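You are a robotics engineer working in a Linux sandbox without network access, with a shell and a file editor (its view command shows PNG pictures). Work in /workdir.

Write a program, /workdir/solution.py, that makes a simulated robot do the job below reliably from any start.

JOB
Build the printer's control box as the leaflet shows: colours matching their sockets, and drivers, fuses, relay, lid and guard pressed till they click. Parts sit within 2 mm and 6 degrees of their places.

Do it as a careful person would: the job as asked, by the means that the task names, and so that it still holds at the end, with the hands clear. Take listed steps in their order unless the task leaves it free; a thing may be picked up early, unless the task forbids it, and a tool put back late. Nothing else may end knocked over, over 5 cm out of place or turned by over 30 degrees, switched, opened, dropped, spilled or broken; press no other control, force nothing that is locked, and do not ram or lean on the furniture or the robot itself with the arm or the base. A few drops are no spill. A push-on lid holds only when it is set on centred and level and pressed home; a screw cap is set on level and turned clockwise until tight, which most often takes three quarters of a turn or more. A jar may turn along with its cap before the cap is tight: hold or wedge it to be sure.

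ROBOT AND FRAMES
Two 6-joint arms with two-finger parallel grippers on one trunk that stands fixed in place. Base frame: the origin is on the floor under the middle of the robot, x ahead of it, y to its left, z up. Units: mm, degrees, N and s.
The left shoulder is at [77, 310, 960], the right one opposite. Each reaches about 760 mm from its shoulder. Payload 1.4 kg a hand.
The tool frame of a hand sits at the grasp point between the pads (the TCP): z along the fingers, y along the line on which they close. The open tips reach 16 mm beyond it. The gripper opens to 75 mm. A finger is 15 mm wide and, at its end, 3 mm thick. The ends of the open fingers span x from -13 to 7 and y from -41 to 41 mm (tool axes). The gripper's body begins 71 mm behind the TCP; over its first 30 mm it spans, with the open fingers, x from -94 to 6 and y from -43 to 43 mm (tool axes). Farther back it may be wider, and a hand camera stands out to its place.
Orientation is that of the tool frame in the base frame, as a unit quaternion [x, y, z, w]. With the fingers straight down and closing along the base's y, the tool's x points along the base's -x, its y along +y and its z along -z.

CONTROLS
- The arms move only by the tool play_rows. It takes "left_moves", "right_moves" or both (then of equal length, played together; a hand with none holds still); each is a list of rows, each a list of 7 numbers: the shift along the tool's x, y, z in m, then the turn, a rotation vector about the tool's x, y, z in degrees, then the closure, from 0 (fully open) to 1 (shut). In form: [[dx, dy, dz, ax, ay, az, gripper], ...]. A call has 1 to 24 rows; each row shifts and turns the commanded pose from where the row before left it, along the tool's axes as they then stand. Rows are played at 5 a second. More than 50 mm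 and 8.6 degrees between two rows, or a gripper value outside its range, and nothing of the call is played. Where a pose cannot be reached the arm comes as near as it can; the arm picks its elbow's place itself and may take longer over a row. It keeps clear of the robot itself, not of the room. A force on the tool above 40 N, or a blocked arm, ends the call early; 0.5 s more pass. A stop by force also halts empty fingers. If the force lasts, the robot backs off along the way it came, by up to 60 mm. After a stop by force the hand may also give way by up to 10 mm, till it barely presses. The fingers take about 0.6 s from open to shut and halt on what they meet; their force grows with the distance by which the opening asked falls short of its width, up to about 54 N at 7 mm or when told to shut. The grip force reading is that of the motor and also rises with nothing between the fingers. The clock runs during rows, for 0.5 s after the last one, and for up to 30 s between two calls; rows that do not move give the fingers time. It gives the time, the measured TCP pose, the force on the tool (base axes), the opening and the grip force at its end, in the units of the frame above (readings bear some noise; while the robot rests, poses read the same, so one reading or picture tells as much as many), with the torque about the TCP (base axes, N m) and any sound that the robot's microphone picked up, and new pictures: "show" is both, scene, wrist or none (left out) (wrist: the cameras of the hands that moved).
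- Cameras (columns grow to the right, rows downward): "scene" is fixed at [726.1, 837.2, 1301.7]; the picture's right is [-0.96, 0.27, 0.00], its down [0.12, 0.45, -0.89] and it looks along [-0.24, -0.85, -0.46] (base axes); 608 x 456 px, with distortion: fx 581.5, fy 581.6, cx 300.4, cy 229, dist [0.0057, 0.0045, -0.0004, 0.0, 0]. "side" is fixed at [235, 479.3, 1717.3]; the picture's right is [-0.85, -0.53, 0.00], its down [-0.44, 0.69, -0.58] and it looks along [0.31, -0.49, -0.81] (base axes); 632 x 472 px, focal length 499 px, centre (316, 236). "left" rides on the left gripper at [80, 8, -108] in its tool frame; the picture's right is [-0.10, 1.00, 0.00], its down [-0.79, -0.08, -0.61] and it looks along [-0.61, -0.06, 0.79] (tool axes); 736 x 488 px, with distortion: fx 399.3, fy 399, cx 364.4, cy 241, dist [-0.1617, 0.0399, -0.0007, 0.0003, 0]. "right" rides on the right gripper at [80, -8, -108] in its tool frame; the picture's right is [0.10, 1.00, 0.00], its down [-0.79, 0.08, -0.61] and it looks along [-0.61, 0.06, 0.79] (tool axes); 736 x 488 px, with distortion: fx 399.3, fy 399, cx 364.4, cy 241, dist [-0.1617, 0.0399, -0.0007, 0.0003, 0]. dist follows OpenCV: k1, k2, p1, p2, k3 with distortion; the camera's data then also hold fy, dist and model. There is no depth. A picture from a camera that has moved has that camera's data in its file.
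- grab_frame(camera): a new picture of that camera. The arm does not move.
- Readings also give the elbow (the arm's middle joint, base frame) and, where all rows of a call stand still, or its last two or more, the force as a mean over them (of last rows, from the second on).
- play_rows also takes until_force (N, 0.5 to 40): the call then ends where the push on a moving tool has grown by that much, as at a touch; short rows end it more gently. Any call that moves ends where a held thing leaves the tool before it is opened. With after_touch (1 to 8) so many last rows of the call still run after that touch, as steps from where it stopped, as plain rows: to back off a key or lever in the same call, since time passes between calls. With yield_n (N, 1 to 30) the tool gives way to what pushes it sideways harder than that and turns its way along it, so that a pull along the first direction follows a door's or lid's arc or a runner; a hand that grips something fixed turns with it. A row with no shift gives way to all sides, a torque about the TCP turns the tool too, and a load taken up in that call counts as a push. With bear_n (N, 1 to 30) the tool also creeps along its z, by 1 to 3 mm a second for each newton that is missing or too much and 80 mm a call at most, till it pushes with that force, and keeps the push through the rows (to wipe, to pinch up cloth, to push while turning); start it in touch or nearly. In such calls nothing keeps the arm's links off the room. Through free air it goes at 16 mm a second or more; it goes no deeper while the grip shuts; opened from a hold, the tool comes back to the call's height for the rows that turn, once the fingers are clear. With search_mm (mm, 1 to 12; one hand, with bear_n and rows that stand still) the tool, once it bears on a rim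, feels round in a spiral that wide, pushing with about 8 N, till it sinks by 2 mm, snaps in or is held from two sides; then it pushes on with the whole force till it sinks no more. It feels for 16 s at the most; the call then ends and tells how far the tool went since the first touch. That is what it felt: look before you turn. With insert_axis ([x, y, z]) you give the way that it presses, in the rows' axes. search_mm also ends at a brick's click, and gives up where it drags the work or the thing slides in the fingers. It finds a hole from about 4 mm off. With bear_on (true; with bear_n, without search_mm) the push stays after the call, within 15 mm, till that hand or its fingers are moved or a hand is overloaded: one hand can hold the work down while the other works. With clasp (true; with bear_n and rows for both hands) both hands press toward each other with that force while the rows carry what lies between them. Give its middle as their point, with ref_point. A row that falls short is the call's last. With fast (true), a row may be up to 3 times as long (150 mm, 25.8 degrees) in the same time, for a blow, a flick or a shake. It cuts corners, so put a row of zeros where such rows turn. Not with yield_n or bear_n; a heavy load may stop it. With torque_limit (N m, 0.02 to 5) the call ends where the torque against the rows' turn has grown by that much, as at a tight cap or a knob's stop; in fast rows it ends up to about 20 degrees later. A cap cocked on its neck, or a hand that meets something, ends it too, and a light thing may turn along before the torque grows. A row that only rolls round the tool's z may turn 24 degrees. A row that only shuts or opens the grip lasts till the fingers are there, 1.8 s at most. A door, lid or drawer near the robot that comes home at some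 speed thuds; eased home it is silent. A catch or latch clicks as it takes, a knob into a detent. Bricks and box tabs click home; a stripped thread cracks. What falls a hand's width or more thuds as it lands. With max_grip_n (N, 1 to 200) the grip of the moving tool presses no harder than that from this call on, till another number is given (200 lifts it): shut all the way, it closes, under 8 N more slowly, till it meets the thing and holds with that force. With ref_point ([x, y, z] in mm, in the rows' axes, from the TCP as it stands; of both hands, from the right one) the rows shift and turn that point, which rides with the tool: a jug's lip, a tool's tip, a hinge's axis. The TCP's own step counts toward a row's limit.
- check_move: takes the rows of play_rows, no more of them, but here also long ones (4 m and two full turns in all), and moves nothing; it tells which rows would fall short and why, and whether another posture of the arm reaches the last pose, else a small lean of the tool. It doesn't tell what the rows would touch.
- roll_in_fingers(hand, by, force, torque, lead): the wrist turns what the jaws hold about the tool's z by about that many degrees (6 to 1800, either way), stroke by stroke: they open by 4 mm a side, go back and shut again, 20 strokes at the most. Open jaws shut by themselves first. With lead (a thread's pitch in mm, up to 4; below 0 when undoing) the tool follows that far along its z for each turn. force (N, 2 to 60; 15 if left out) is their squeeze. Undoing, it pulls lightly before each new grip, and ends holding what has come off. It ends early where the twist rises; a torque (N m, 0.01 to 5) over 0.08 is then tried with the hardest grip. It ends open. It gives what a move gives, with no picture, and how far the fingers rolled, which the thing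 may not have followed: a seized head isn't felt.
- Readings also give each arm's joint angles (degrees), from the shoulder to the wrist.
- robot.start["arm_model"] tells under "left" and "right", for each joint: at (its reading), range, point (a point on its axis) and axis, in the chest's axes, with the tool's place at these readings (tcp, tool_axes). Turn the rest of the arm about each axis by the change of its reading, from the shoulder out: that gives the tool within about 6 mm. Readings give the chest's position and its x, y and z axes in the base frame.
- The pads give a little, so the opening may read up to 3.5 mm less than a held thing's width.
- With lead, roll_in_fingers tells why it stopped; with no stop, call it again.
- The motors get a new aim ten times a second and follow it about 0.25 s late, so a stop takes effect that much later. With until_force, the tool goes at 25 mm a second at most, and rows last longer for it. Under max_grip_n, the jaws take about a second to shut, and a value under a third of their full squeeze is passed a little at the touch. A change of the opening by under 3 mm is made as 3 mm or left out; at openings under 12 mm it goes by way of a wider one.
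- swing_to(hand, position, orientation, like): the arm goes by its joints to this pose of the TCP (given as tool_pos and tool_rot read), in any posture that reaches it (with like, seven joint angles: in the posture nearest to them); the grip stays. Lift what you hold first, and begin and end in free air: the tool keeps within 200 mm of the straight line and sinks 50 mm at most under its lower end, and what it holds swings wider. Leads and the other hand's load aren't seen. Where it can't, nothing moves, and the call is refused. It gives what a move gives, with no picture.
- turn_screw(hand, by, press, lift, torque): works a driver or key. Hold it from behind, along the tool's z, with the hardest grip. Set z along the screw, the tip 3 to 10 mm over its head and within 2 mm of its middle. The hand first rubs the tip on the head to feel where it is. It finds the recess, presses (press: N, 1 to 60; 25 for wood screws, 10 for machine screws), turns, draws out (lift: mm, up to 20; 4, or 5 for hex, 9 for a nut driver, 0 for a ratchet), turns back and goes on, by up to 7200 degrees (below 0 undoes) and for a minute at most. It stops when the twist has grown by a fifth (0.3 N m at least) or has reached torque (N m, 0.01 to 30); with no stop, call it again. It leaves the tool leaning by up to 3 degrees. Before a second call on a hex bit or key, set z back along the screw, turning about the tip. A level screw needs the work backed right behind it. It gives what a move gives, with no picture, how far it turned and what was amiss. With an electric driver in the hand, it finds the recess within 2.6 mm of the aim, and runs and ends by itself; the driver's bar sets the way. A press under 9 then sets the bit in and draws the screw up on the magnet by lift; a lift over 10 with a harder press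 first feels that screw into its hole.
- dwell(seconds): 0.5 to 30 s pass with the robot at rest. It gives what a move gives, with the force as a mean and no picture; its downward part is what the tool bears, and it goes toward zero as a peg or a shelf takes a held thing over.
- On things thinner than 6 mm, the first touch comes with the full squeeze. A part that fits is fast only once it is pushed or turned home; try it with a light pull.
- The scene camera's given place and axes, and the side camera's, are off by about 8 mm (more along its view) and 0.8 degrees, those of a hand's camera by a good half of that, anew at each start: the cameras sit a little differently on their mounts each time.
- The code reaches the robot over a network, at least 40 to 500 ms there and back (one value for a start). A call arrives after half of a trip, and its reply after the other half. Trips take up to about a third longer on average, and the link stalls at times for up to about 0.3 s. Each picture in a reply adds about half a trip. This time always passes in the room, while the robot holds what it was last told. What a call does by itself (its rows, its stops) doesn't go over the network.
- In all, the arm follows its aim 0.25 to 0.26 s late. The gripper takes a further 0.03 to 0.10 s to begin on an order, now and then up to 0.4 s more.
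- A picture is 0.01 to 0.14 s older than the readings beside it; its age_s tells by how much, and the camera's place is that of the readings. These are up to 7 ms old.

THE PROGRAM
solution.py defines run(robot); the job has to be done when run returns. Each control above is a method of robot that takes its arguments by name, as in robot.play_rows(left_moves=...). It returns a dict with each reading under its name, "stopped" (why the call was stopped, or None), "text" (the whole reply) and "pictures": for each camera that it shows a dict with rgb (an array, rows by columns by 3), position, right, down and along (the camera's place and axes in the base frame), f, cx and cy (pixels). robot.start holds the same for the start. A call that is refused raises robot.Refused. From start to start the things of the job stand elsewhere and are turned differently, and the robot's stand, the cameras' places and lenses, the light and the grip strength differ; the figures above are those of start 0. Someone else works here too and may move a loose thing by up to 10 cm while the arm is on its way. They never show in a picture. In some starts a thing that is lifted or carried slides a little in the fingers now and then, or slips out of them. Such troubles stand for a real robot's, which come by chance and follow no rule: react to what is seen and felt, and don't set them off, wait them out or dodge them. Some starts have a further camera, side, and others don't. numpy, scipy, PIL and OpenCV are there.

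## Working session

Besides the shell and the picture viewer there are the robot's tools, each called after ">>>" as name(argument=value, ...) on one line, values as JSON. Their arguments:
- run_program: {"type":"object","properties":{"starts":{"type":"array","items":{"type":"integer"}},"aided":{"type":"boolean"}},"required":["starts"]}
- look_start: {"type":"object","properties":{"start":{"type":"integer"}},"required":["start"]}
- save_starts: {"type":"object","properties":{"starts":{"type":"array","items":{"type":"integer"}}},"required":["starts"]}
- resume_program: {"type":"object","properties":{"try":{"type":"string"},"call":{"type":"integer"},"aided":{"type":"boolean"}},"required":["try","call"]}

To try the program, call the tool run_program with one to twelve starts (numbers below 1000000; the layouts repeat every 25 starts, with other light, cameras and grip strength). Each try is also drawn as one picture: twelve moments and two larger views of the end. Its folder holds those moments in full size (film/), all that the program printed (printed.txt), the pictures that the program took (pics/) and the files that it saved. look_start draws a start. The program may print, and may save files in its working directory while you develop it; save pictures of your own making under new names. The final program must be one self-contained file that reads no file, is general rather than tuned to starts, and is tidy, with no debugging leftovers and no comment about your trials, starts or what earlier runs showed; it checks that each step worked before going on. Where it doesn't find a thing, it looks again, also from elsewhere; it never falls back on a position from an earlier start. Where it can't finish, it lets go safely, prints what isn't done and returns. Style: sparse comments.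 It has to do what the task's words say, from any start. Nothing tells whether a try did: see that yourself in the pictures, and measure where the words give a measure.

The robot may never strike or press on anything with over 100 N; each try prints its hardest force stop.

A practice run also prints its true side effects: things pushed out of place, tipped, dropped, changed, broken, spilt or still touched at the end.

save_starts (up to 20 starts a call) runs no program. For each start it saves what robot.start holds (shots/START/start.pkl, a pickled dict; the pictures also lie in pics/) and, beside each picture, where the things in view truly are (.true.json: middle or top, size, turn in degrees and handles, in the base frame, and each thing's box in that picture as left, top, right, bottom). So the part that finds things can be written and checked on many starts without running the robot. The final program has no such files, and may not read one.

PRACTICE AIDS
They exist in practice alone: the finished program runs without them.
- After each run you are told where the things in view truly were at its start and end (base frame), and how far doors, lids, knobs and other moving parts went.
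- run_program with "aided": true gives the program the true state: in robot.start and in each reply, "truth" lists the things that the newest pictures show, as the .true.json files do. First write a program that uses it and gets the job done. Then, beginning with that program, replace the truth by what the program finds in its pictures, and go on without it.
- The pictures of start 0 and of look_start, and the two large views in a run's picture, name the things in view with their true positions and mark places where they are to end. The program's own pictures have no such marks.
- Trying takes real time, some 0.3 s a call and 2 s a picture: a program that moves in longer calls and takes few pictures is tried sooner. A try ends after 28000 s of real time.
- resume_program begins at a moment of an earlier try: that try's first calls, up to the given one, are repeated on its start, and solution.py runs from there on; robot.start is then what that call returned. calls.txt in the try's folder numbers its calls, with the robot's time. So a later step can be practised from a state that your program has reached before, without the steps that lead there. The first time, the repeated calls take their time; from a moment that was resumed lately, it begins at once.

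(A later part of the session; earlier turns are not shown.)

```bash
cd /workdir; cat build.py; cat src/a_geom.py src/b_vision.py
```

```text
import glob,sys
src='\n\n'.join(open(f).read().rstrip('\n')+'\n' for f in sorted(glob.glob('/workdir/src/[a-z]_*.py')))
for f in sys.argv[1:]: src+='\n\n'+(f'RESUME="/workdir/{f}"\n' if f.endswith('.pkl') else open(f'/workdir/dev/{f}.py').read())
open('/workdir/solution.py','w').write(src);compile(src,'s','exec')
"""Builds the printer's control box with two soft arms.

The hand cameras fit edge models of the parts. One Kalman filter holds the parts' poses and the
errors of the arms' readings, so each part is lined up with its seat by sight before it is pressed.
Units: mm, degrees, N. Poses are 4 x 4 matrices; twists are (shift, rotation vector in rad).
"""
import contextlib
import copy
import functools
import itertools

import cv2
import numpy as np
from scipy.spatial import ConvexHull
from scipy.spatial.transform import Rotation


# ---------------------------------------------------------------- geometry

def spin(axis, degrees):
    """Rotation about x, y or z (0, 1, 2); takes arrays of angles too."""
    a = np.radians(degrees)
    i, j = (axis + 1) % 3, (axis + 2) % 3
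    R = np.zeros(np.shape(a) + (3, 3))
    R[..., axis, axis] = 1
    R[..., i, i] = R[..., j, j] = np.cos(a)
    R[..., j, i] = np.sin(a)
    R[..., i, j] = -np.sin(a)
    return R


def pose(p=(0, 0, 0), R=np.eye(3)):
    T = np.zeros(np.broadcast_shapes(np.shape(p)[:-1], np.shape(R)[:-2]) + (4, 4))
    T[..., :3, :3], T[..., :3, 3], T[..., 3, 3] = R, p, 1
    return T


def flat(x, y, z, yaw=0):
    return pose((x, y, z), spin(2, yaw))


def raised(T, height):
    return pose((0, 0, height)) @ T


def inv(T):
    R = np.swapaxes(T[..., :3, :3], -1, -2)
    return pose(-(R @ T[..., :3, 3:])[..., 0], R)


def xf(T, P):
    return np.asarray(P, float) @ np.swapaxes(T[..., :3, :3], -1, -2) + (
        T[..., None, :3, 3] if np.ndim(P) > 1 else T[..., :3, 3])


def rot(v):
    return Rotation.from_rotvec(v).as_matrix()


def rotvec(R):
    return Rotation.from_matrix(R).as_rotvec()


def twist(v):
    return pose(v[:3], rot(v[3:]))


def untwist(T):
    return np.concatenate([T[..., :3, 3], rotvec(T[..., :3, :3])], -1)


def adjoint(T):
    R = T[:3, :3]
    return np.block([[R, np.cross(T[:3, 3], R.T).T], [0 * R, R]])


def unit(v):
    return v / (np.linalg.norm(v, axis=-1, keepdims=True) + 1e-12)


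def wrap(a, period=360):
    return (a + period / 2) % period - period / 2


def heading(T):
    return np.degrees(np.arctan2(T[1, 0] - T[0, 1], T[0, 0] + T[1, 1]))


def angle(T):
    return np.degrees(np.arccos(np.clip((np.trace(T[:3, :3]) - 1) / 2, -1, 1)))


def spread(mm, degrees):
    return np.diag(np.r_[np.ones(3) * mm, np.ones(3) * np.radians(degrees)] ** 2)


def between(A, B, share):
    share = np.asarray(share, float)[..., None]
    turn = rotvec(A[:3, :3].T @ B[:3, :3])
    return pose(A[:3, 3] + share * (B[:3, 3] - A[:3, 3]), A[:3, :3] @ rot(share * turn))


DOWN = np.diag([-1., 1, -1])
UP = np.array([0., 0, 1])


def aim(yaw, tilt):
    """Tool axes with the fingers down, leaning forward (away from the camera) by tilt."""
    return spin(2, yaw) @ spin(1, -np.asarray(tilt, float)) @ DOWN


class Kinematics:
    """Closed-form model: a vertical joint, three pitch joints, then yaw and roll."""

    def __init__(self, start, hand):
        model, used = start['arm_model'][hand], [0, 1, 3, 4, 5, 6]
        chest = pose(start['chest position'], np.array(start['chest axes'], float).T)
        P = xf(chest, np.array(model['point'])[used])
        A = unit(np.array(model['axis'])[used] @ chest[:3, :3].T)
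        T = chest @ pose(model['tcp'], Rotation.from_matrix(np.array(model['tool_axes']).T).as_matrix())
        self.q0, self.limits = np.array(model['at'], float)[used], np.array(model['range'], float)[used]
        self.base = P[0]
        centre = P[5] + A[5] * ((P[4] - P[5]) @ A[5])
        self.wrist = xf(inv(T), centre)
        azimuth, pitch = self.split(T)[:2]
        plane = (np.vstack([P, centre]) - self.base) @ spin(2, azimuth)
        c = plane[:, 0] + 1j * plane[:, 2]
        self.shoulder, self.links = c[1], (abs(c[2] - c[1]), abs(c[3] - c[2]))
        self.stub = (c[6] - c[3]) * np.exp(1j * np.radians(pitch))
        M = spin(2, azimuth) @ spin(1, pitch)
        self.signs = np.sign([A[0, 2], *(A[1:4] @ M[:, 1]), A[4] @ M[:, 0], -A[5] @ T[:3, 2]])
        self.zero = self.q0 - self.signs * self.angles(T)

    def split(self, T):
        w = xf(T, self.wrist) - self.base
        azimuth = np.degrees(np.arctan2(w[..., 1], w[..., 0]))
        R = spin(2, -azimuth) @ T[..., :3, :3] @ DOWN
        pitch, yaw, roll = np.degrees([np.arctan2(R[..., 0, 2], R[..., 2, 2]),
                                       np.arcsin(np.clip(-R[..., 1, 2], -1, 1)),
                                       np.arctan2(R[..., 1, 0], R[..., 1, 1])])
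        return azimuth, pitch, yaw, roll, np.hypot(w[..., 0], w[..., 1]) + 1j * w[..., 2]

    def angles(self, T, straightest=1):
        azimuth, pitch, yaw, roll, w = self.split(T)
        c = w - self.stub * np.exp(-1j * np.radians(pitch)) - self.shoulder
        a, b = self.links
        d = np.clip(np.abs(c), abs(a - b) + 1, abs(a + b * np.exp(1j * np.radians(straightest))))
        upper = -np.degrees(np.angle(c) + np.arccos((a * a + d * d - b * b) / (2 * a * d)))
        fore = -np.degrees(np.angle(c) - np.arccos((b * b + d * d - a * a) / (2 * b * d)))
        return np.stack([azimuth, upper, fore - upper, pitch - fore, yaw, roll], -1)

    def joints(self, T, straightest=1):
        """Joint angles for tool poses; a pose that needs a straighter elbow is drawn toward the shoulder."""
        return self.zero + self.signs * self.angles(T, straightest)

    def chain(self, q):
        a = (q - self.zero) * self.signs
        pitch = np.cumsum(a[..., 1:4], -1)
        return a, pitch[..., 2], np.exp(-1j * np.radians(pitch)) * [*self.links, self.stub]

    def tool(self, q):
        a, pitch, links = self.chain(q)
        w = self.shoulder + links.sum(-1)
        Z = spin(2, a[..., 0])
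        R = Z @ spin(1, pitch) @ spin(0, a[..., 4]) @ spin(2, a[..., 5]) @ DOWN
        return pose(self.base + Z[..., 0] * w.real[..., None] + UP * w.imag[..., None] - R @ self.wrist, R)

    def jacobian(self, q):
        """Twist of the tool, in its own axes, for a degree of each joint."""
        return untwist(inv(self.tool(q)) @ self.tool(q + .01 * np.eye(6))).T * 100

    def slack(self, q):
        """About how many degrees are left to a joint's end, to a stretched elbow or to the trunk."""
        ends = np.minimum(q - self.limits[:, 0] - [0, 0, 24, 0, 20, 0], self.limits[:, 1] - q - [0, 0, 16, 0, 0, 0])
        ahead = xf(self.tool(q), [(0, 0, 0), (80, 0, -108)])[..., 0] - self.base[0] - [185, 98]
        return np.minimum(ends.min(-1), ahead.min(-1) / 2)
# ---------------------------------------------------------------- edge models and pictures

GREEN, RED, YELLOW, BLUE = (20, 85, 35), (190, 40, 40), (215, 185, 50), (30, 75, 185)
ORANGE, RUST, GOLD, STEEL = (225, 100, 30), (120, 45, 10), (200, 170, 100), (170, 165, 160)
WHITE, SHADE, BLACK, DARK, SLATE = (185, 180, 170), (70, 68, 62), (25, 25, 25), (5, 5, 5), (100, 100, 150)
GREY = (115, 115, 110)


class View:
    """A picture with its distortion and some of its blur taken out; an edge of the height faint counts half."""
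    maps = {}

    def __init__(self, picture):
        h, w = picture['rgb'].shape[:2]
        dist = np.array(picture.get('dist', np.zeros(5)), float)
        pad = np.array((64, 32) if dist[0] < -.05 else (0, 0))
        self.f = f = float(picture['f'])
        self.c = pad + [picture['cx'], picture['cy']]
        self.size = (int(w + 2 * pad[0]), int(h + 2 * pad[1]))
        key = (f, *self.c, *self.size, *dist)
        if key not in self.maps:
            K = np.array([[f, 0, picture['cx'] - .5], [0, picture.get('fy', f), picture['cy'] - .5], [0, 0, 1]])
            N = np.array([[f, 0, self.c[0]], [0, f, self.c[1]], [0, 0, 1]])
            x, y = cv2.initUndistortRectifyMap(K, dist, None, N, self.size, cv2.CV_32FC1)
            self.maps[key] = x, y, (x > 2) & (x < w - 3) & (y > 2) & (y < h - 3)
        x, y, self.valid = self.maps[key]
        self.image = cv2.remap(picture['rgb'].astype(np.float32), x, y, cv2.INTER_CUBIC,
                               borderMode=cv2.BORDER_REPLICATE)
        self.soft = cv2.GaussianBlur(self.image, (0, 0), .6)
        fine, coarse = (np.percentile(np.hypot(*np.gradient(cv2.GaussianBlur(np.float32(picture['rgb'].mean(2)), (0, 0), s))), 99)
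                        for s in (.6, 2))
        self.soft += np.clip(5.2 - 2.5 * fine / coarse, 0, 1.5) * (self.soft - cv2.GaussianBlur(self.soft, (0, 0), 1.5))
        self.faint = np.clip(.42 * coarse, 5, 8)
        axes = np.c_[picture['right'], picture['down'], picture['along']]
        self.given = pose(picture['position'], Rotation.from_matrix(axes).as_matrix())
        self.slopes = {}

    def even(self):
        """The picture with light and shade divided out, in which faint tints stand out."""
        view, image = copy.copy(self), cv2.GaussianBlur(self.image, (0, 0), 1.2)
        view.image = view.soft = 500 * chroma(image) / (image.mean(2, keepdims=True) + 10)
        view.slopes, view.faint = {}, 8
        return view

    def pixel(self, P):
        return P[..., :2] / np.maximum(P[..., 2:], 1) * self.f + self.c

    def ray(self, uv):
        uv = (np.asarray(uv, float) - self.c) / self.f
        return unit(np.concatenate([uv, np.ones(uv.shape[:-1] + (1,))], -1))

    def colours(self, uv):
        grid = np.float32(uv if uv.ndim == 3 else uv[:, None])
        found = cv2.remap(self.soft, grid[..., 0], grid[..., 1], cv2.INTER_CUBIC, borderMode=cv2.BORDER_REPLICATE)
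        return found.reshape(uv.shape[:-1] + (3,))

    def shows(self, P):
        i = np.rint(np.clip(self.pixel(P), -1, self.size)).astype(int)
        inside = (P[..., 2] > 20) & (i >= 0).all(-1) & (i < self.size).all(-1)
        return inside & self.valid[i[..., 1] % self.size[1], i[..., 0] % self.size[0]]

    def slope(self, blur):
        if blur not in self.slopes:
            image = cv2.GaussianBlur(self.image, (0, 0), .9 * blur)
            gain = self.valid[..., None] * np.float32(blur / 2)
            self.slopes[blur] = [cv2.Sobel(image, -1, *order, ksize=1) * gain for order in ((1, 0), (0, 1))]
        return self.slopes[blur]


def rect(x, y, a, b, r=0):
    corners = np.array([[1, 1], [-1, 1], [-1, -1], [1, -1]]) * [a / 2 - r, b / 2 - r] + [x, y]
    if not r:
        return corners
    t = np.radians(np.add.outer(90 * np.arange(4), [0, 45, 90])).ravel()
    return np.repeat(corners, 3, 0) + r * np.c_[np.cos(t), np.sin(t)]


def disc(x, y, r, n=12):
    t = np.arange(n) * 2 * np.pi / n
    return np.c_[np.cos(t), np.sin(t)] * r * 2 / (1 + np.cos(np.pi / n)) + [x, y]


def prism(outline, z0, z1, colour, weight=1):
    return np.vstack([np.c_[outline, np.full(len(outline), z)] for z in (z0, z1)]), colour, weight


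def peg(x, y, r, z0, z1, colour):
    shank = prism(disc(x, y, r, 8), z0, z1 - r, colour)[0]
    return np.vstack([shank, np.c_[disc(x, y, r / 3, 8), np.full(8, z1)]]), colour, 1


def mark(outline, z, colour, layer=1, weight=1):
    return prism(outline, z - .01, z + .004 * layer, colour, weight)


class Model:
    """Convex solids (corners, colour, weight of the edges) with points along their edges."""

    def __init__(self, solids, step=1.5, outline_only=False):
        self.solids, self.planes, self.mates, points = solids, [], [], []
        for k, (corners, colour, weight) in enumerate(solids):
            hull = ConvexHull(corners)
            self.planes.append(hull.equations[np.unique(hull.equations.round(6), axis=0, return_index=True)[1]])
            thin = np.ptp(corners, axis=0).min() < .1
            for i, near in enumerate(hull.neighbors if weight else ()):
                for side, j in enumerate(near):
                    m, n = hull.equations[[i, j], :3]
                    if j < i or m @ n > .9999 or thin and max(m[2], n[2]) < .9:
                        continue
                    a, b = corners[np.delete(hull.simplices[i], side)]
                    length = np.linalg.norm(b - a)
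                    count = max(1, round(length / step))
                    rounded = outline_only or m @ n > .5
                    points += [np.r_[a + (b - a) * (t + .5) / count, (b - a) / length, m, n, k, rounded,
                                     weight * min(1, length / count / step)] for t in range(count) if length > .5]
        points = np.reshape(points, (-1, 15))
        self.P, self.tangent, self.face_a, self.face_b = np.split(points[:, :12], 4, 1)
        self.owner, self.rounded, self.weight = points[:, 12].astype(int), points[:, 13] > 0, points[:, 14]
        self.colours = np.array([s[1] for s in solids] + [GREY], float)
        self.middles = np.array([s[0].mean(0) for s in solids])
        self.radii = np.array([np.linalg.norm(s[0] - s[0].mean(0), axis=1).max() for s in solids])
        corners = np.vstack([s[0] for s in solids])
        self.corners = corners[ConvexHull(corners).vertices]
        self.feet = self.corners[self.corners[:, 2] < corners[:, 2].min() + .5]
        self.centre, self.half = (corners.min(0) + corners.max(0)) / 2, np.ptp(corners, axis=0) / 2

    def cast(self, T, rays):
        """First hits of the camera's rays with the model at T: range, solid and face normal."""
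        eye, rays = inv(T)[:3, 3], rays @ T[:3, :3]
        far, who, normal = np.full(len(rays), 1e9), np.full(len(rays), -1), np.zeros(rays.shape)
        m = self.middles - eye
        near = (rays @ m.T) ** 2 > (m * m).sum(1) - self.radii ** 2
        for k in np.flatnonzero(near.any(0)):
            i, planes = np.flatnonzero(near[:, k]), self.planes[k]
            rate = rays[i] @ planes[:, :3].T + 1e-12
            t = -(planes[:, :3] @ eye + planes[:, 3]) / rate
            entry = np.where(rate < 0, t, -1e9)
            first = entry.max(1)
            hit = (first < np.where(rate > 0, t, 1e9).min(1)) & (first < far[i]) & (first > 0)
            far[i[hit]], who[i[hit]], normal[i[hit]] = first[hit], k, planes[entry.argmax(1)[hit], :3]
        return far, who, normal

    def hits(self, T, rays, others):
        """As cast, with the colours; other things, and mates that move along with it, count as solid -2."""
        far, who, normal = self.cast(T, rays)
        colour = self.colours[who]
        for model, place in [*others, *((model, T @ place) for model, place in self.mates)]:
            far2, who2, _ = model.cast(place, rays)
            front = far2 < far
            far[front], who[front], colour[front] = far2[front], -2, model.colours[who2[front]]
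        return far, who, normal, colour

    def edges(self, view, T, others=()):
        """The edge points that show with the model at T in the camera's frame."""
        sight = self.P - inv(T)[:3, 3]
        a, b = (sight * self.face_a).sum(1) < 0, (sight * self.face_b).sum(1) < 0
        C = xf(T, self.P)
        i = np.flatnonzero(np.where(self.rounded, a != b, a | b) & (self.weight > 0) & view.shows(C))
        C, along = C[i], self.tangent[i] @ T[:3, :3].T
        side = np.cross(unit(C), along)
        length = np.linalg.norm(side, axis=1)
        side = unit(side) * .2
        hit = self.hits(T, unit(np.vstack([C + side, C - side])), others)
        far, who, normal, colour = (np.stack(np.split(x, 2)) for x in hit)
        far -= np.linalg.norm(C, axis=1)
        mine = who == self.owner[i]
        alike = (colour[0] == colour[1]).all(1)
        same = alike & (who >= 0).all(0)
        ok = (mine & (np.abs(far) < 2.5)).any(0) & ~(~mine & (far < -1)).any(0) & (length > .3)
        ok &= ~(same & ((normal[0] * normal[1]).sum(1) > .9) & (np.abs(far[0] - far[1]) < 2.5))
        found = dict(i=i, P=self.P[i], n=unit(side[:, :2]), step=colour[0] - colour[1], known=(who != -1).all(0),
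                     w=self.weight[i] * length * np.where(same, .5, 1 - .7 * (alike & (who == -2).any(0))))
        return {k: v[ok] for k, v in found.items()}

    def surface(self, view, T, others=(), n=26):
        """A grid over the model's patch of the picture: seen colours, the model's colours and solids."""
        uv = view.pixel(xf(T, self.corners))
        low, high = np.maximum(uv.min(0) - 3, 0), np.minimum(uv.max(0) + 3, view.size)
        uv = np.stack(np.meshgrid(*np.linspace(low, high, n).T), -1).reshape(-1, 2)
        rays = view.ray(uv)
        _, who, _, colour = self.hits(T, rays, others)
        return view.colours(uv), colour, np.where(view.shows(rays * 100), who, -2)


def chroma(colour):
    return colour - colour.mean(-1, keepdims=True)


def likeness(seen, colour):
    """From 0 to 1, how far seen colours have the hue of a strong colour, in shade or in glare."""
    c, least = chroma(seen), .27 if colour == YELLOW else .15
    same_hue = np.clip((unit(c) @ unit(chroma(np.array(colour, float))) - .85) / .08, 0, 1)
    return same_hue * np.clip((np.linalg.norm(c, axis=-1) / (seen.max(-1) + 15) - least) / .15, 0, 1)


def agreement(view, model, T, others, hues=(BLUE, RED, YELLOW, GREEN, ORANGE)):
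    """From 0 to 1, how well the model's strong colours cover those in the picture; glare tells nothing."""
    seen, colour, who = model.surface(view, T, others, 40)
    telling, shares = (who > -2) & (seen.mean(-1) < 210), []
    for hue in set(hues) & {solid[1] for solid in model.solids}:
        a, b = likeness(seen, hue)[telling], (colour == hue).all(1)[telling]
        shares.append((np.minimum(a, b).sum() + 3) / (np.maximum(a, b).sum() + 3))
    return np.mean(shares) if shares else 1.


def response(slope, edges):
    """How well colour slopes (points, samples, 3) suit the colour steps of the edge points."""
    step = edges['step']
    light, hue = step.mean(1), chroma(step)
    size = np.sqrt((slope * slope).sum(2))
    coloured = np.minimum(size, np.maximum(np.einsum('nsc,nc->ns', slope, unit(hue)), 0) * 2.5)
    shaded = np.maximum(slope.sum(2) * np.sign(light)[:, None], 0) * .57
    return np.where((np.linalg.norm(hue, axis=1) > 35)[:, None], coloured,
                    np.where(((np.abs(light) > 45) & edges['known'])[:, None], shaded, size))


def find_edges(view, edges, uv, reach):
    """Where each edge truly lies, within reach pixels across it, and how clear it is."""
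    s = np.arange(-reach - 1.5, reach + 1.6, .5)
    profile = view.colours(uv[:, None] + edges['n'][:, None] * s[:, None])
    r = response(profile[:, 2:] - profile[:, :-2], edges)
    s, m = s[2:-2], r[:, 1:-1]
    merit = ((m >= r[:, :-2]) & (m > r[:, 2:])) * m / (m + 15) * np.exp(-(s / reach) ** 2)
    k, j = np.arange(len(uv)), merit.argmax(1)
    a, b, c = r[k, j], r[k, j + 1], r[k, j + 2]
    shift = s[j] + np.clip(.25 * (a - c) / np.minimum(a - 2 * b + c, -1e-6), -.25, .25)
    light = profile.mean(2)
    before, after = light[k, j], light[k, j + 4]
    shift += .25 * (after - before) / (after + before + 10)  # blur in linear light widens what is bright
    return uv + edges['n'] * shift[:, None], (merit[k, j] > 0) * b * b / (b * b + view.faint ** 2)


class Fit:
    """A model's pose in the camera's frame, refined from a guess; prior is the information about centre."""

    def __init__(self, view, model, guess, centre, prior, others=(), reaches=(4, 2.5, 1.5)):
        self.T, self.H, self.score, self.seen, self.edges = guess, np.zeros((6, 6)), 0., 0., None
        for k, reach in enumerate(reaches):
            if k in (0, len(reaches) - 1) or reach > 3:
                e = model.edges(view, self.T, others)
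            if len(e['i']) < 15:
                return
            goal, clear = find_edges(view, e, view.pixel(xf(self.T, e['P'])), reach)
            for width in (.6, .4, .3, .3):
                C = xf(self.T, e['P'])
                miss = ((goal - view.pixel(C)) * e['n']).sum(1)
                w = e['w'] * clear / (1 + (miss / (reach * width)) ** 2) ** 2
                g = (np.c_[e['n'], -(e['n'] * C[:, :2]).sum(1) / C[:, 2]] * (view.f / C[:, 2:])) @ self.T[:3, :3]
                J = np.c_[g, np.cross(e['P'], g)]
                H = 2 * (J * w[:, None]).T @ J
                pull = 2 * J.T @ (w * miss) - prior @ untwist(inv(centre) @ self.T)
                self.T = self.T @ twist(np.linalg.solve(H + prior, pull))
        good = clear * np.exp(-.5 * (miss / .6) ** 2)
        self.H, self.seen, self.score = H, e['w'].sum(), good @ e['w'] / e['w'].sum()
        self.edges = dict(e, good=good, miss=miss, J=J, used=w)
        offset = untwist(inv(centre) @ self.T)
        self.surprise = offset @ prior @ offset


def sweep(view, model, T, span, others=(), blur=1):
    """The best sideways shift of the model within span pixels: score and pose."""
    e = model.edges(view, T, others)
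    if len(e['i']) < 15:
        return 0., T
    pick = np.linspace(0, len(e['i']) - 1, min(160, len(e['i']))).astype(int)
    e = {k: v[pick] for k, v in e.items()}
    steps = np.arange(-(span // blur), span // blur + 1) * blur
    shifts = np.stack(np.meshgrid(steps, steps), -1).reshape(-1, 2).astype(int)
    uv = np.rint(view.pixel(xf(T, e['P']))).astype(int)
    x, y = (np.clip(uv[:, k, None] + shifts[:, k], 0, view.size[k] - 1) for k in (0, 1))
    gx, gy = (g.reshape(-1, 3).take(y * view.size[0] + x, 0) for g in view.slope(blur))
    nx, ny = np.float32(e['n']).T[:, :, None, None]
    across = gy * nx - gx * ny
    r = np.maximum(response(gx * nx + gy * ny, e) - np.sqrt((across * across).sum(2)), 0)
    scores = e['w'] @ (r / (r + 6)) / e['w'].sum()
    middle = xf(T, e['P'].mean(0))
    moved = view.ray(view.pixel(middle) + shifts[scores.argmax()])
    return scores.max(), pose(R=rot(np.cross(unit(middle), moved))) @ T
```

```bash
cd /workdir; cat src/c_parts.py src/d_world.py
```

```text
# ---------------------------------------------------------------- the parts, z up from their lowest point

PEGS = ((-49.5, -35.5), (49.5, -35.5), (-49.5, 35.5), (49.5, 4))
PINS = tuple(itertools.product((-16, 16), repeat=2))
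DRIVER_SOCKETS = ((-36, 21), (-12, 21), (12, 21), (36, 21))
FUSE_SOCKETS = {'red fuse': (-38, -20), 'yellow fuse': (-20, -20)}
RELAY_SOCKET = (32, -20)
SOCKET_TOP = 9.1
HOLDER = (3.2, 11)  # half the width and length of a fuse's holder on the tray


def board_model():
    def strip(x, y, length, colour):
        return [prism(rect(x, y, 4.65, length), 1.6, SOCKET_TOP, colour, .5 if colour == BLACK else 1),
                mark(rect(x, y, 1.5, length - 3.1), SOCKET_TOP, DARK)]

    solids = [prism(rect(0, 0, 109.55, 81.6, 2), 0, 1.6, GREEN), prism(rect(2, -9, 20, 12.9), 1.6, 21.3, DARK, .5),
              prism(rect(2, -28, 12, 12), 1.6, 2.9, BLACK), prism(rect(50.8, -20, 6.7, 12), 1.6, 6.4, STEEL)]
    solids += [prism(disc(-50, y, 2.9), 1.6, 8.6, STEEL, .3) for y in (6, -4)]
    for x, y in PEGS:
        solids += [mark(disc(x, y, 3.95), 1.6, GOLD), mark(disc(x, y, 2.3), 1.6, DARK, 2)]
    for x, y in DRIVER_SOCKETS:
        solids += strip(x - 6.35, y, 22, RED) + strip(x + 6.35, y, 22, BLACK)
    for (x, y), colour in zip(FUSE_SOCKETS.values(), (RED, YELLOW)):
        solids += strip(x, y, 18.5, colour)
    for dx in (-5, 5):
        solids += strip(RELAY_SOCKET[0] + dx, RELAY_SOCKET[1], 16.5, BLUE)
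    return Model(solids, 2)


def case_model():
    solids, outer = [prism(rect(0, 0, 123.6, 95.7, .6), 2.7, 6.5, BLUE)], rect(0, 0, 123.8, 95.9, 3)
    for s in (1, -1):
        solids += [prism(s * outer[:6], 6.5, 22, BLUE), prism(rect(s * 60.4, 0, 3, 89.9), 6.5, 22, BLUE)]
    for x, y in PEGS:
        solids += [prism(disc(x, y, 3.9), 6.5, 11.2, BLUE), peg(x, y, 1.85, 11.2, 18.3, BLUE)]
    return Model(solids, 2)


def driver_model():
    solids = [prism(rect(0, 0, 15.2, 20.3), 8.6, 10.4, WHITE), mark(rect(-6.75, 0, 1.7, 19), 10.4, RED),
              prism(rect(0, 0, 11.95, 12.85), 10.4, 12.4, BLUE)]
    for x, colour in ((-6.35, RED), (6.35, BLACK)):
        solids += [prism(rect(x, 0, 2.5, 20.3), 6.15, 8.6, colour), prism(rect(x, 0, .1, 18.4), 0, 6.15, GREY, 0)]
    return Model(solids + [prism(rect(x, 0, 1.15, 12.85), 12.4, 22.1, BLUE) for x in (-5.4, -1.8, 1.8, 5.4)], 1.2)


def fuse_model(colour, bare=False):
    """A fuse with its blades bare, or hidden in its holder."""
    body = [prism(rect(0, 0, 6.3, 18.75), 16.9, 19.5, colour), prism(rect(0, 0, 4.25, 18.75), 6.65, 16.9, colour)]
    if bare:
        return Model(body + [prism(rect(0, y, .6, 5.2), 0, 6.65, STEEL) for y in (-5, 5)], 1.2)
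    return Model(body + [prism(rect(0, 0, .6, 14), 0, 6.65, BLACK, 0)], 1.2)


def relay_model():
    blades = [prism(rect(x, y, .8, 4), 0, 6.5, GREY) for x in (-5.1, 5.1) for y in (-4.1, 4.1)]
    return Model([prism(rect(0, 0, 15.15, 19), 6.5, 22.5, BLUE)] + blades, 1.2)


def lid_model():
    return Model([prism(rect(0, 0, 124, 96, 2.5), 5, 29, ORANGE), prism(rect(0, 0, 52, 52, 3.5), 29, 38.9, ORANGE),
                  prism(rect(0, 0, 117, 89), 0, 5, ORANGE, 0), mark(disc(0, 0, 18, 24), 38.9, RUST)]
                 + [peg(x, y, 1.4, 38.9, 55.5, STEEL) for x, y in PINS], 2)


def fan_model():
    return Model([prism(rect(0, 0, 40, 40, 2.6), .3, 10, BLACK), mark(disc(0, 0, 18.7, 24), 10, DARK, 1, .5),
                  mark(disc(0, 0, 7.6, 24), 10, (130, 130, 130), 2)]
                 + [mark(disc(x, y, 1.8, 10), 10, DARK) for x, y in PINS], 1.6)


def guard_model():
    rings = ((18, SHADE), (12.5, WHITE), (10.5, SHADE), (5, WHITE))
    return Model([prism(rect(0, 0, 40, 40, 2.6), .3, 8.7, WHITE), mark(rect(0, 0, 38, 2), 8.7, WHITE, 5),
                  mark(rect(0, 0, 2, 38), 8.7, WHITE, 6)]
                 + [mark(disc(0, 0, r, 24), 8.7, colour, k + 1) for k, (r, colour) in enumerate(rings)]
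                 + [mark(disc(x, y, 1.75, 10), 8.7, SHADE) for x, y in PINS], 1.6)


def tray_model():
    rims = [rect(0, s * 97.5, 330, 5) for s in (1, -1)] + [rect(s * 162.5, 0, 5, 190) for s in (1, -1)]
    model = Model([prism(rect(0, 0, 329, 199), 0, 4, SLATE, 0)] + [prism(rim, 0, 9, SLATE) for rim in rims], 4, True)
    model.weight *= (np.abs(model.P[:, :2]) > [164.9, 99.9]).any(1) & (np.abs(model.P[:, :2]) < [155, 90]).any(1)
    return model


def finger_solids(side, opening, pad):
    """One finger in the tool's frame, grown by pad."""
    def section(z, front, back, thick):
        return [(front + pad, -pad, z), (front + pad, thick + pad, z), (back - pad, -pad, z), (back - pad, 2.8 + pad, z)]

    tip, kink = section(16 + pad, 5, -4.9, 2.8), section(-10.2, 4.5, -32.7, 7.9)
    root = section(-45, 4.5, -88, 22.4) + section(-32, 4.5, -60, 17) + (section(-64, 4.5, -88, 24) if pad else [])
    return [((np.array(P) + [0, opening / 2, 0]) * [1, side, 1], BLACK, 0 if pad else 1) for P in (tip + kink, kink + root)]


def finger_outline(opening):
    model = Model(finger_solids(1, opening, 0) + finger_solids(-1, opening, 0), outline_only=True)
    model.weight *= (model.P[:, 2] > -4) | (model.P[:, 2] > -40) & (model.P[:, 0] > 3)
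    return model


def hand_model(opening):
    return Model(finger_solids(1, opening, .7) + finger_solids(-1, opening, .7)
                 + [prism(rect(-43, 0, 102, opening + 70), -130, -57, BLACK, 0)])


def hand_points():
    """Points on the lower side of a hand, and the way that each goes as it opens."""
    edge = np.array([(4.5, 24, -45), (4.5, 8, -10), (5, 2.8, 16), (-5, 2.8, 16), (-32.7, 2.8, -10.2), (-60, 6, -27),
                     (-88, 24, -33)])
    edge = np.vstack([np.linspace(a, b, n) for a, b, n in zip(edge, edge[1:], (6, 8, 4, 12, 7, 5))])
    finger = np.vstack([edge, edge * [1, 0, 1]])
    body = np.mgrid[-94:8:7j, -55:55:7j, -57:-57:1j].reshape(3, -1).T
    camera = np.mgrid[-17:17:3j, -26:26:5j, -17:17:2j].reshape(3, -1).T @ spin(1, 37.6) + [80, 0, -108]
    sides = np.repeat([.5, -.5, 0], [len(finger), len(finger), len(body) + len(camera)])
    return np.vstack([finger, finger * [1, -1, 1], body, camera]), np.outer(sides, [0, 1, 0])
# ---------------------------------------------------------------- where everything is

TABLE, TRAY = 750., 754.
PINCH = np.array([-1., 0, 12])  # the spot between the pads that holds a part


class Thing:
    """T is the pose in the parent's frame: the room (None), an arm's camera or another thing.

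    It looks the same after 1 / turns of a turn. A grip is a frame, whose y the fingers close along, a width and a cost.
    They may be raised by lift for room. least is the score that a fit needs when the thing is searched for.
    """

    def __init__(self, name, model, colour=None, turns=1, grips=(), least=.53, lift=2):
        self.name, self.model, self.colour, self.turns = name, model, colour, turns
        self.grips, self.least, self.lift = grips, least, lift
        self.T = self.parent = self.slot = self.base = self.seat = self.depth = self.clicks = self.plan = None
        self.lean, self.span, self.spare = np.eye(4), 4, 2.5

    def goes_on(self, base, seat, depth, clicks=True):
        """Its place on another thing, and how far above that it first touches."""
        self.base, self.seat, self.depth, self.clicks = base, seat, depth, clicks
        return self


class World:
    """A Kalman filter over the things' poses and each arm's errors.

    An arm's errors are four terms a joint (offset, gain, curve and a local wander), the play of the
    first joint and the camera's seat on its mount.
    """
    WANDER = np.array([.15, .1, .1, .12, .12, .12])
    ERRORS = np.r_[np.full(6, 2.5), np.full(6, 1.5), np.full(6, .6), WANDER, .1, 4, 4, 8, np.full(3, .006)]

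    def __init__(self, arms, things):
        self.arms, self.things, size = arms, things, 0
        for item in (*arms, *things):
            count = len(self.ERRORS) if item in arms else 6
            item.slot, size = np.arange(size, size + count), size + count
        self.x, self.P = np.zeros(size), np.zeros((size, size))
        for arm in arms:
            arm.world, arm.seen_at = self, arm.q
            self.P[arm.slot, arm.slot] = self.ERRORS ** 2
            self.x[arm.slot[24]] = .2

    @staticmethod
    def terms(arm, q):
        u = np.radians(q - [15, 55, 70, 50, 90, 0])
        one = np.ones_like(u)
        return np.concatenate([t[..., None] * np.eye(6) for t in (one, u, u * u, one)]
                              + [(one * np.eye(6)[0] * -arm.lash)[..., None]], -1)

    def error(self, arm, q):
        """True joint angles less their readings."""
        return self.terms(arm, q) @ self.x[arm.slot[:25]]

    def locate(self, item, camera=True):
        """Pose in the room, and its twist about the room's origin for a change of the state."""
        G = np.zeros((6, len(self.x)))
        if item is None:
            return np.eye(4), G
        if item in self.arms:
            q = item.q + self.error(item, item.q)
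            T = item.kin.tool(q)
            G[:, item.slot[:25]] = adjoint(T) @ item.kin.jacobian(q) @ self.terms(item, item.q)
            if camera:
                T = T @ item.mount @ twist(self.x[item.slot[25:]])
                G[:, item.slot[25:]] = adjoint(T)
            return T, G
        base, G = self.locate(item.parent)
        G[:, item.slot] += adjoint(base @ pose(item.T[:3, 3]))
        return base @ item.T, G

    def where(self, item):
        """The pose of a thing or of an arm's tool."""
        return self.locate(item, False)[0]

    def relative(self, arm, item):
        """Pose in the arm's camera, its twist for a change of the state, and that twist's covariance."""
        (C, Gc), (T, G) = self.locate(arm), self.locate(item, False)
        J = adjoint(inv(T)) @ (G - Gc)
        return inv(C) @ T, J, J @ self.P @ J.T + spread(.01, .005)

    def bottom(self, thing):
        """The lowest thing of its stack."""
        while thing.parent in self.things:
            thing = thing.parent
        return thing

    def known(self, thing):
        return self.bottom(thing).T is not None

    def stack(self, thing):
        return [t for t in self.things if self.bottom(t) is self.bottom(thing)]

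    def put(self, thing, T, mm=(15, 15, .3), degrees=(.3, .3, 10), parent=None):
        thing.T, thing.parent = T, parent
        self.P[thing.slot], self.P[:, thing.slot] = 0, 0
        self.loosen(thing, mm, degrees, np.eye(3))

    def loosen(self, thing, mm, degrees, axes=None, about=None):
        """Let a thing have moved along and round these axes of its parent (the room's if left out)."""
        if axes is None:
            axes = self.locate(thing.parent)[0][:3, :3].T
        A = adjoint(pose(np.zeros(3) if about is None else about - thing.T[:3, 3], axes))
        self.P[np.ix_(thing.slot, thing.slot)] += A @ spread(np.array(mm), np.array(degrees)) @ A.T

    def attach(self, thing, parent):
        (T, G), (base, Gb) = self.locate(thing), self.locate(parent)
        thing.T, thing.parent = inv(base) @ T, parent
        A = np.eye(len(self.x))
        A[thing.slot] = adjoint(inv(base @ pose(thing.T[:3, 3]))) @ (G - Gb)
        self.P = A @ self.P @ A.T

    def age(self, arm):
        """The wander is forgotten as the joints move on."""
        keep = np.exp(-np.abs(arm.q - arm.seen_at) / [1.5, 8, 8, 8, 8, 8] - .02)
        i, arm.seen_at = arm.slot[18:24], arm.q
        self.x[i] *= keep
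        self.P[i] *= keep[:, None]
        self.P[:, i] *= keep
        self.P[i, i] += self.WANDER ** 2 * (1 - keep ** 2)
        self.P[arm.slot[:6], arm.slot[:6]] += .05 ** 2 * (1 - keep)

    def strain(self, arm, force):
        """Under a load the joints give by more than they read."""
        i = arm.slot[18:24]
        self.P[i, i] += (force * np.array([.01, .02, .02, .03, .03, .02])) ** 2

    def learn(self, arm, item, fit):
        T, J, S = self.relative(arm, item)
        sight = np.r_[T[:3, 3] @ T[:3, :3], 0, 0, 0]
        size = 60 if item is arm else item.model.half.max()
        floor = spread(.03, 8 / size) + np.outer(sight, sight) * (.12 / size) ** 2 + S * .04 ** 2
        if item is not arm and item.colour == SLATE:
            floor += spread(np.array([1, 1, 4]), np.array([1, 1, .3]))
        damp = np.linalg.inv(np.eye(6) + fit.H @ floor)
        H, prior = damp @ fit.H, np.linalg.inv(S)
        after = np.linalg.inv(H + prior)
        gain = self.P @ J.T @ prior
        step = gain @ after @ damp @ (fit.H + prior) @ untwist(inv(T) @ fit.T)
        self.P -= gain @ (S - after) @ gain.T
        self.advance(step)

    def level(self, thing, z):
        """Learn the height of a thing."""
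        i = thing.slot[2]
        gain = self.P[:, i] / (self.P[i, i] + .4 ** 2)
        self.P -= np.outer(gain, self.P[i])
        self.advance(gain * (z - thing.T[2, 3]))

    def advance(self, step):
        self.P = (self.P + self.P.T) / 2
        for a in self.arms:
            self.x[a.slot] += step[a.slot]
        for thing in self.things:
            if thing.T is not None:
                d = step[thing.slot]
                thing.T = pose(thing.T[:3, 3] + d[:3], rot(d[3:]) @ thing.T[:3, :3])

    def screens(self, arm, but=()):
        """What may hide a thing, in the camera's frame."""
        back = inv(self.locate(arm)[0])
        return ([(a.shape(), back @ self.where(a)) for a in self.arms]
                + [(t.model, back @ self.where(t)) for t in self.things
                   if t not in but and self.known(t) and t.colour != SLATE])

    def match(self, view, model, T, S, others, slack=5):
        """The best fit of a model about T, searched as widely as the covariance S asks."""
        prior = np.linalg.inv(S)
        e = model.edges(view, T, others)
        if len(e['i']) < 15:
            return None
        P = e['P'][::max(1, len(e['P']) // 60)]
        flow = (view.pixel(xf(T @ np.array([twist(v) for v in 1e-4 * np.eye(6)]), P)) - view.pixel(xf(T, P))) * 1e4
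        mean = flow.mean(1)
        shift = np.sqrt(np.linalg.eigvalsh(mean.T @ S @ mean)[-1])
        flow = (flow - mean[:, None]).reshape(6, -1)
        root = np.linalg.cholesky(S)
        power, modes = np.linalg.eigh(root.T @ (flow @ flow.T / len(P)) @ root)
        warp, modes = np.sqrt(np.maximum(power, 1e-9)), root @ modes
        fit = Fit(view, model, T, T, prior, others)
        if max(shift, warp[-1]) < 1.5 and fit.score > .5:
            return fit
        span = int(min(3 * shift, 90)) + slack
        for blur in range(1 + span // 25, 6):
            counts = (1.2 * warp / blur + .3).astype(int)
            if np.prod(2 * counts + 1) <= 36 or blur == 5:
                break
        grid = np.array(list(itertools.product(*(np.arange(-n, n + 1) * 2 * blur / w for n, w in zip(counts, warp)))))
        grid = grid[np.argsort((grid ** 2).sum(1))[:36]]
        tries = sorted((sweep(view, model, T @ twist(modes @ g), span, others, blur) for g in grid), key=lambda t: -t[0])
        reaches = (4 * blur, 2.5 * blur, 4, 2.5, 1.5)[2 * (blur == 1):]
        fits = [fit] + [Fit(view, model, guess, T, prior, others, reaches) for _, guess in tries[:3]]
        return max(fits, key=lambda f: f.score * min(1, f.seen / max(g.seen for g in fits) / .8)
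                   - .002 * f.surprise if f.seen else -9)

    def unsettle(self, thing, much):
        """Allow for a slide in the fingers or a push; with much over 1, for a tilt as well."""
        thing = self.bottom(thing)
        if thing.parent in self.arms:
            tool = inv(self.locate(thing.parent)[0]) @ self.where(thing.parent)
            self.loosen(thing, np.array([2, .3, 2]) * much, np.array([.8, 3, .8]) * much, tool[:3, :3], xf(tool, PINCH))
        else:
            level = much if much > 1 else 0
            self.loosen(thing, (2 * much, 2 * much, level), (level, level, 2 * much))

    def track(self, arm, view, thing, widen=True):
        """Fit a thing where it is expected. True if it is there, False if not, None if it is out of sight."""
        stack, model = self.stack(thing), copy.copy(thing.model)
        model.mates = [(t.model, inv(self.where(thing)) @ self.where(t)) for t in stack if t is not thing]
        others, before, found = self.screens(arm, stack), self.P, []
        least = (.48 if thing.colour in (None, SLATE) else .4) + .07 * (not widen)
        view = view.even if thing.colour == SLATE else view
        for much in (0, 1, 3) if widen else (0,):
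            self.P = before.copy()
            self.unsettle(thing, much)
            T, _, S = self.relative(arm, thing)
            fit = self.match(view, model, T, S, others)
            if fit is None or fit.seen < min(1.6 * model.half.max(), 60):
                break
            off_colour = fit.score < .6 and agreement(view, model, fit.T, others, {thing.colour} - {SLATE}) < .45
            score = fit.score - .005 * max(0, fit.surprise - 20) - .18 * off_colour
            leap = .3 * much + .5 * bool(much and thing.parent in self.arms)
            found.append((score - leap / np.sqrt(min(fit.seen, 150)), score - .02 * much, fit, self.P))
            if found[-1][0] > .56 or much and found[0][0] > max(found[-1][0], least + .03):
                break
        self.P = before
        if not found:
            return None
        _, score, fit, P = max(found, key=lambda f: f[0])
        if score < least:
            return False
        self.P = P
        self.learn(arm, thing, fit)
        return True

    def calibrate(self, arm, view):
        """Find the camera's seat from the outline of the fingers."""
        T, _, S = self.relative(arm, arm)
        fit = self.match(view, finger_outline(arm.width), T, S, ())
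        if fit is None or fit.score < .5:
            return False
        self.learn(arm, arm, fit)
        return True


class Terrain:
    """A height map of the known things; beyond the trays low clutter is assumed."""
    CORNER, SHAPE = np.array([0, -900]), (1800, 900)

    def __init__(self, world, trays, without=(), clutter=30):
        self.height = np.full(self.SHAPE, TABLE + clutter, np.float32)
        things = [(t, world.where(t)) for t in world.things if world.known(t)]
        clear = np.vstack([xf(T, t.model.corners * 1.1) for t, T in things if t in trays] + [np.empty((0, 3))])
        if len(clear):
            self.paint(np.vstack([clear, clear * [0, 1, 1]]), TABLE)
        for t, T in things:
            if t.parent is None and t not in trays:
                self.paint(disc(*xf(T, t.model.centre)[:2], np.linalg.norm(t.model.half[:2]) + 45), TABLE)
        solids = [xf(T, s[0]) for t, T in things if t not in without and world.bottom(t).parent is None
                  for s in t.model.solids]
        for P in sorted(solids, key=lambda P: P[:, 2].max()):
            self.paint(P, P[:, 2].max())
        self.height = cv2.dilate(self.height, np.ones((3, 3), np.uint8))

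    def paint(self, P, z):
        cv2.fillConvexPoly(self.height, cv2.convexHull(np.int32(np.rint(P[:, :2] - self.CORNER))), float(z))

    def under(self, P):
        i = np.clip(np.rint(np.nan_to_num(P[..., :2]) - self.CORNER), 0, np.array(self.SHAPE[::-1]) - 1).astype(int)
        return self.height[i[..., 1], i[..., 0]]

    def room(self, T, points):
        """The least height of these points over the map, for each pose."""
        P = xf(T, points)
        return (P[..., 2] - self.under(P)).min(-1)
```

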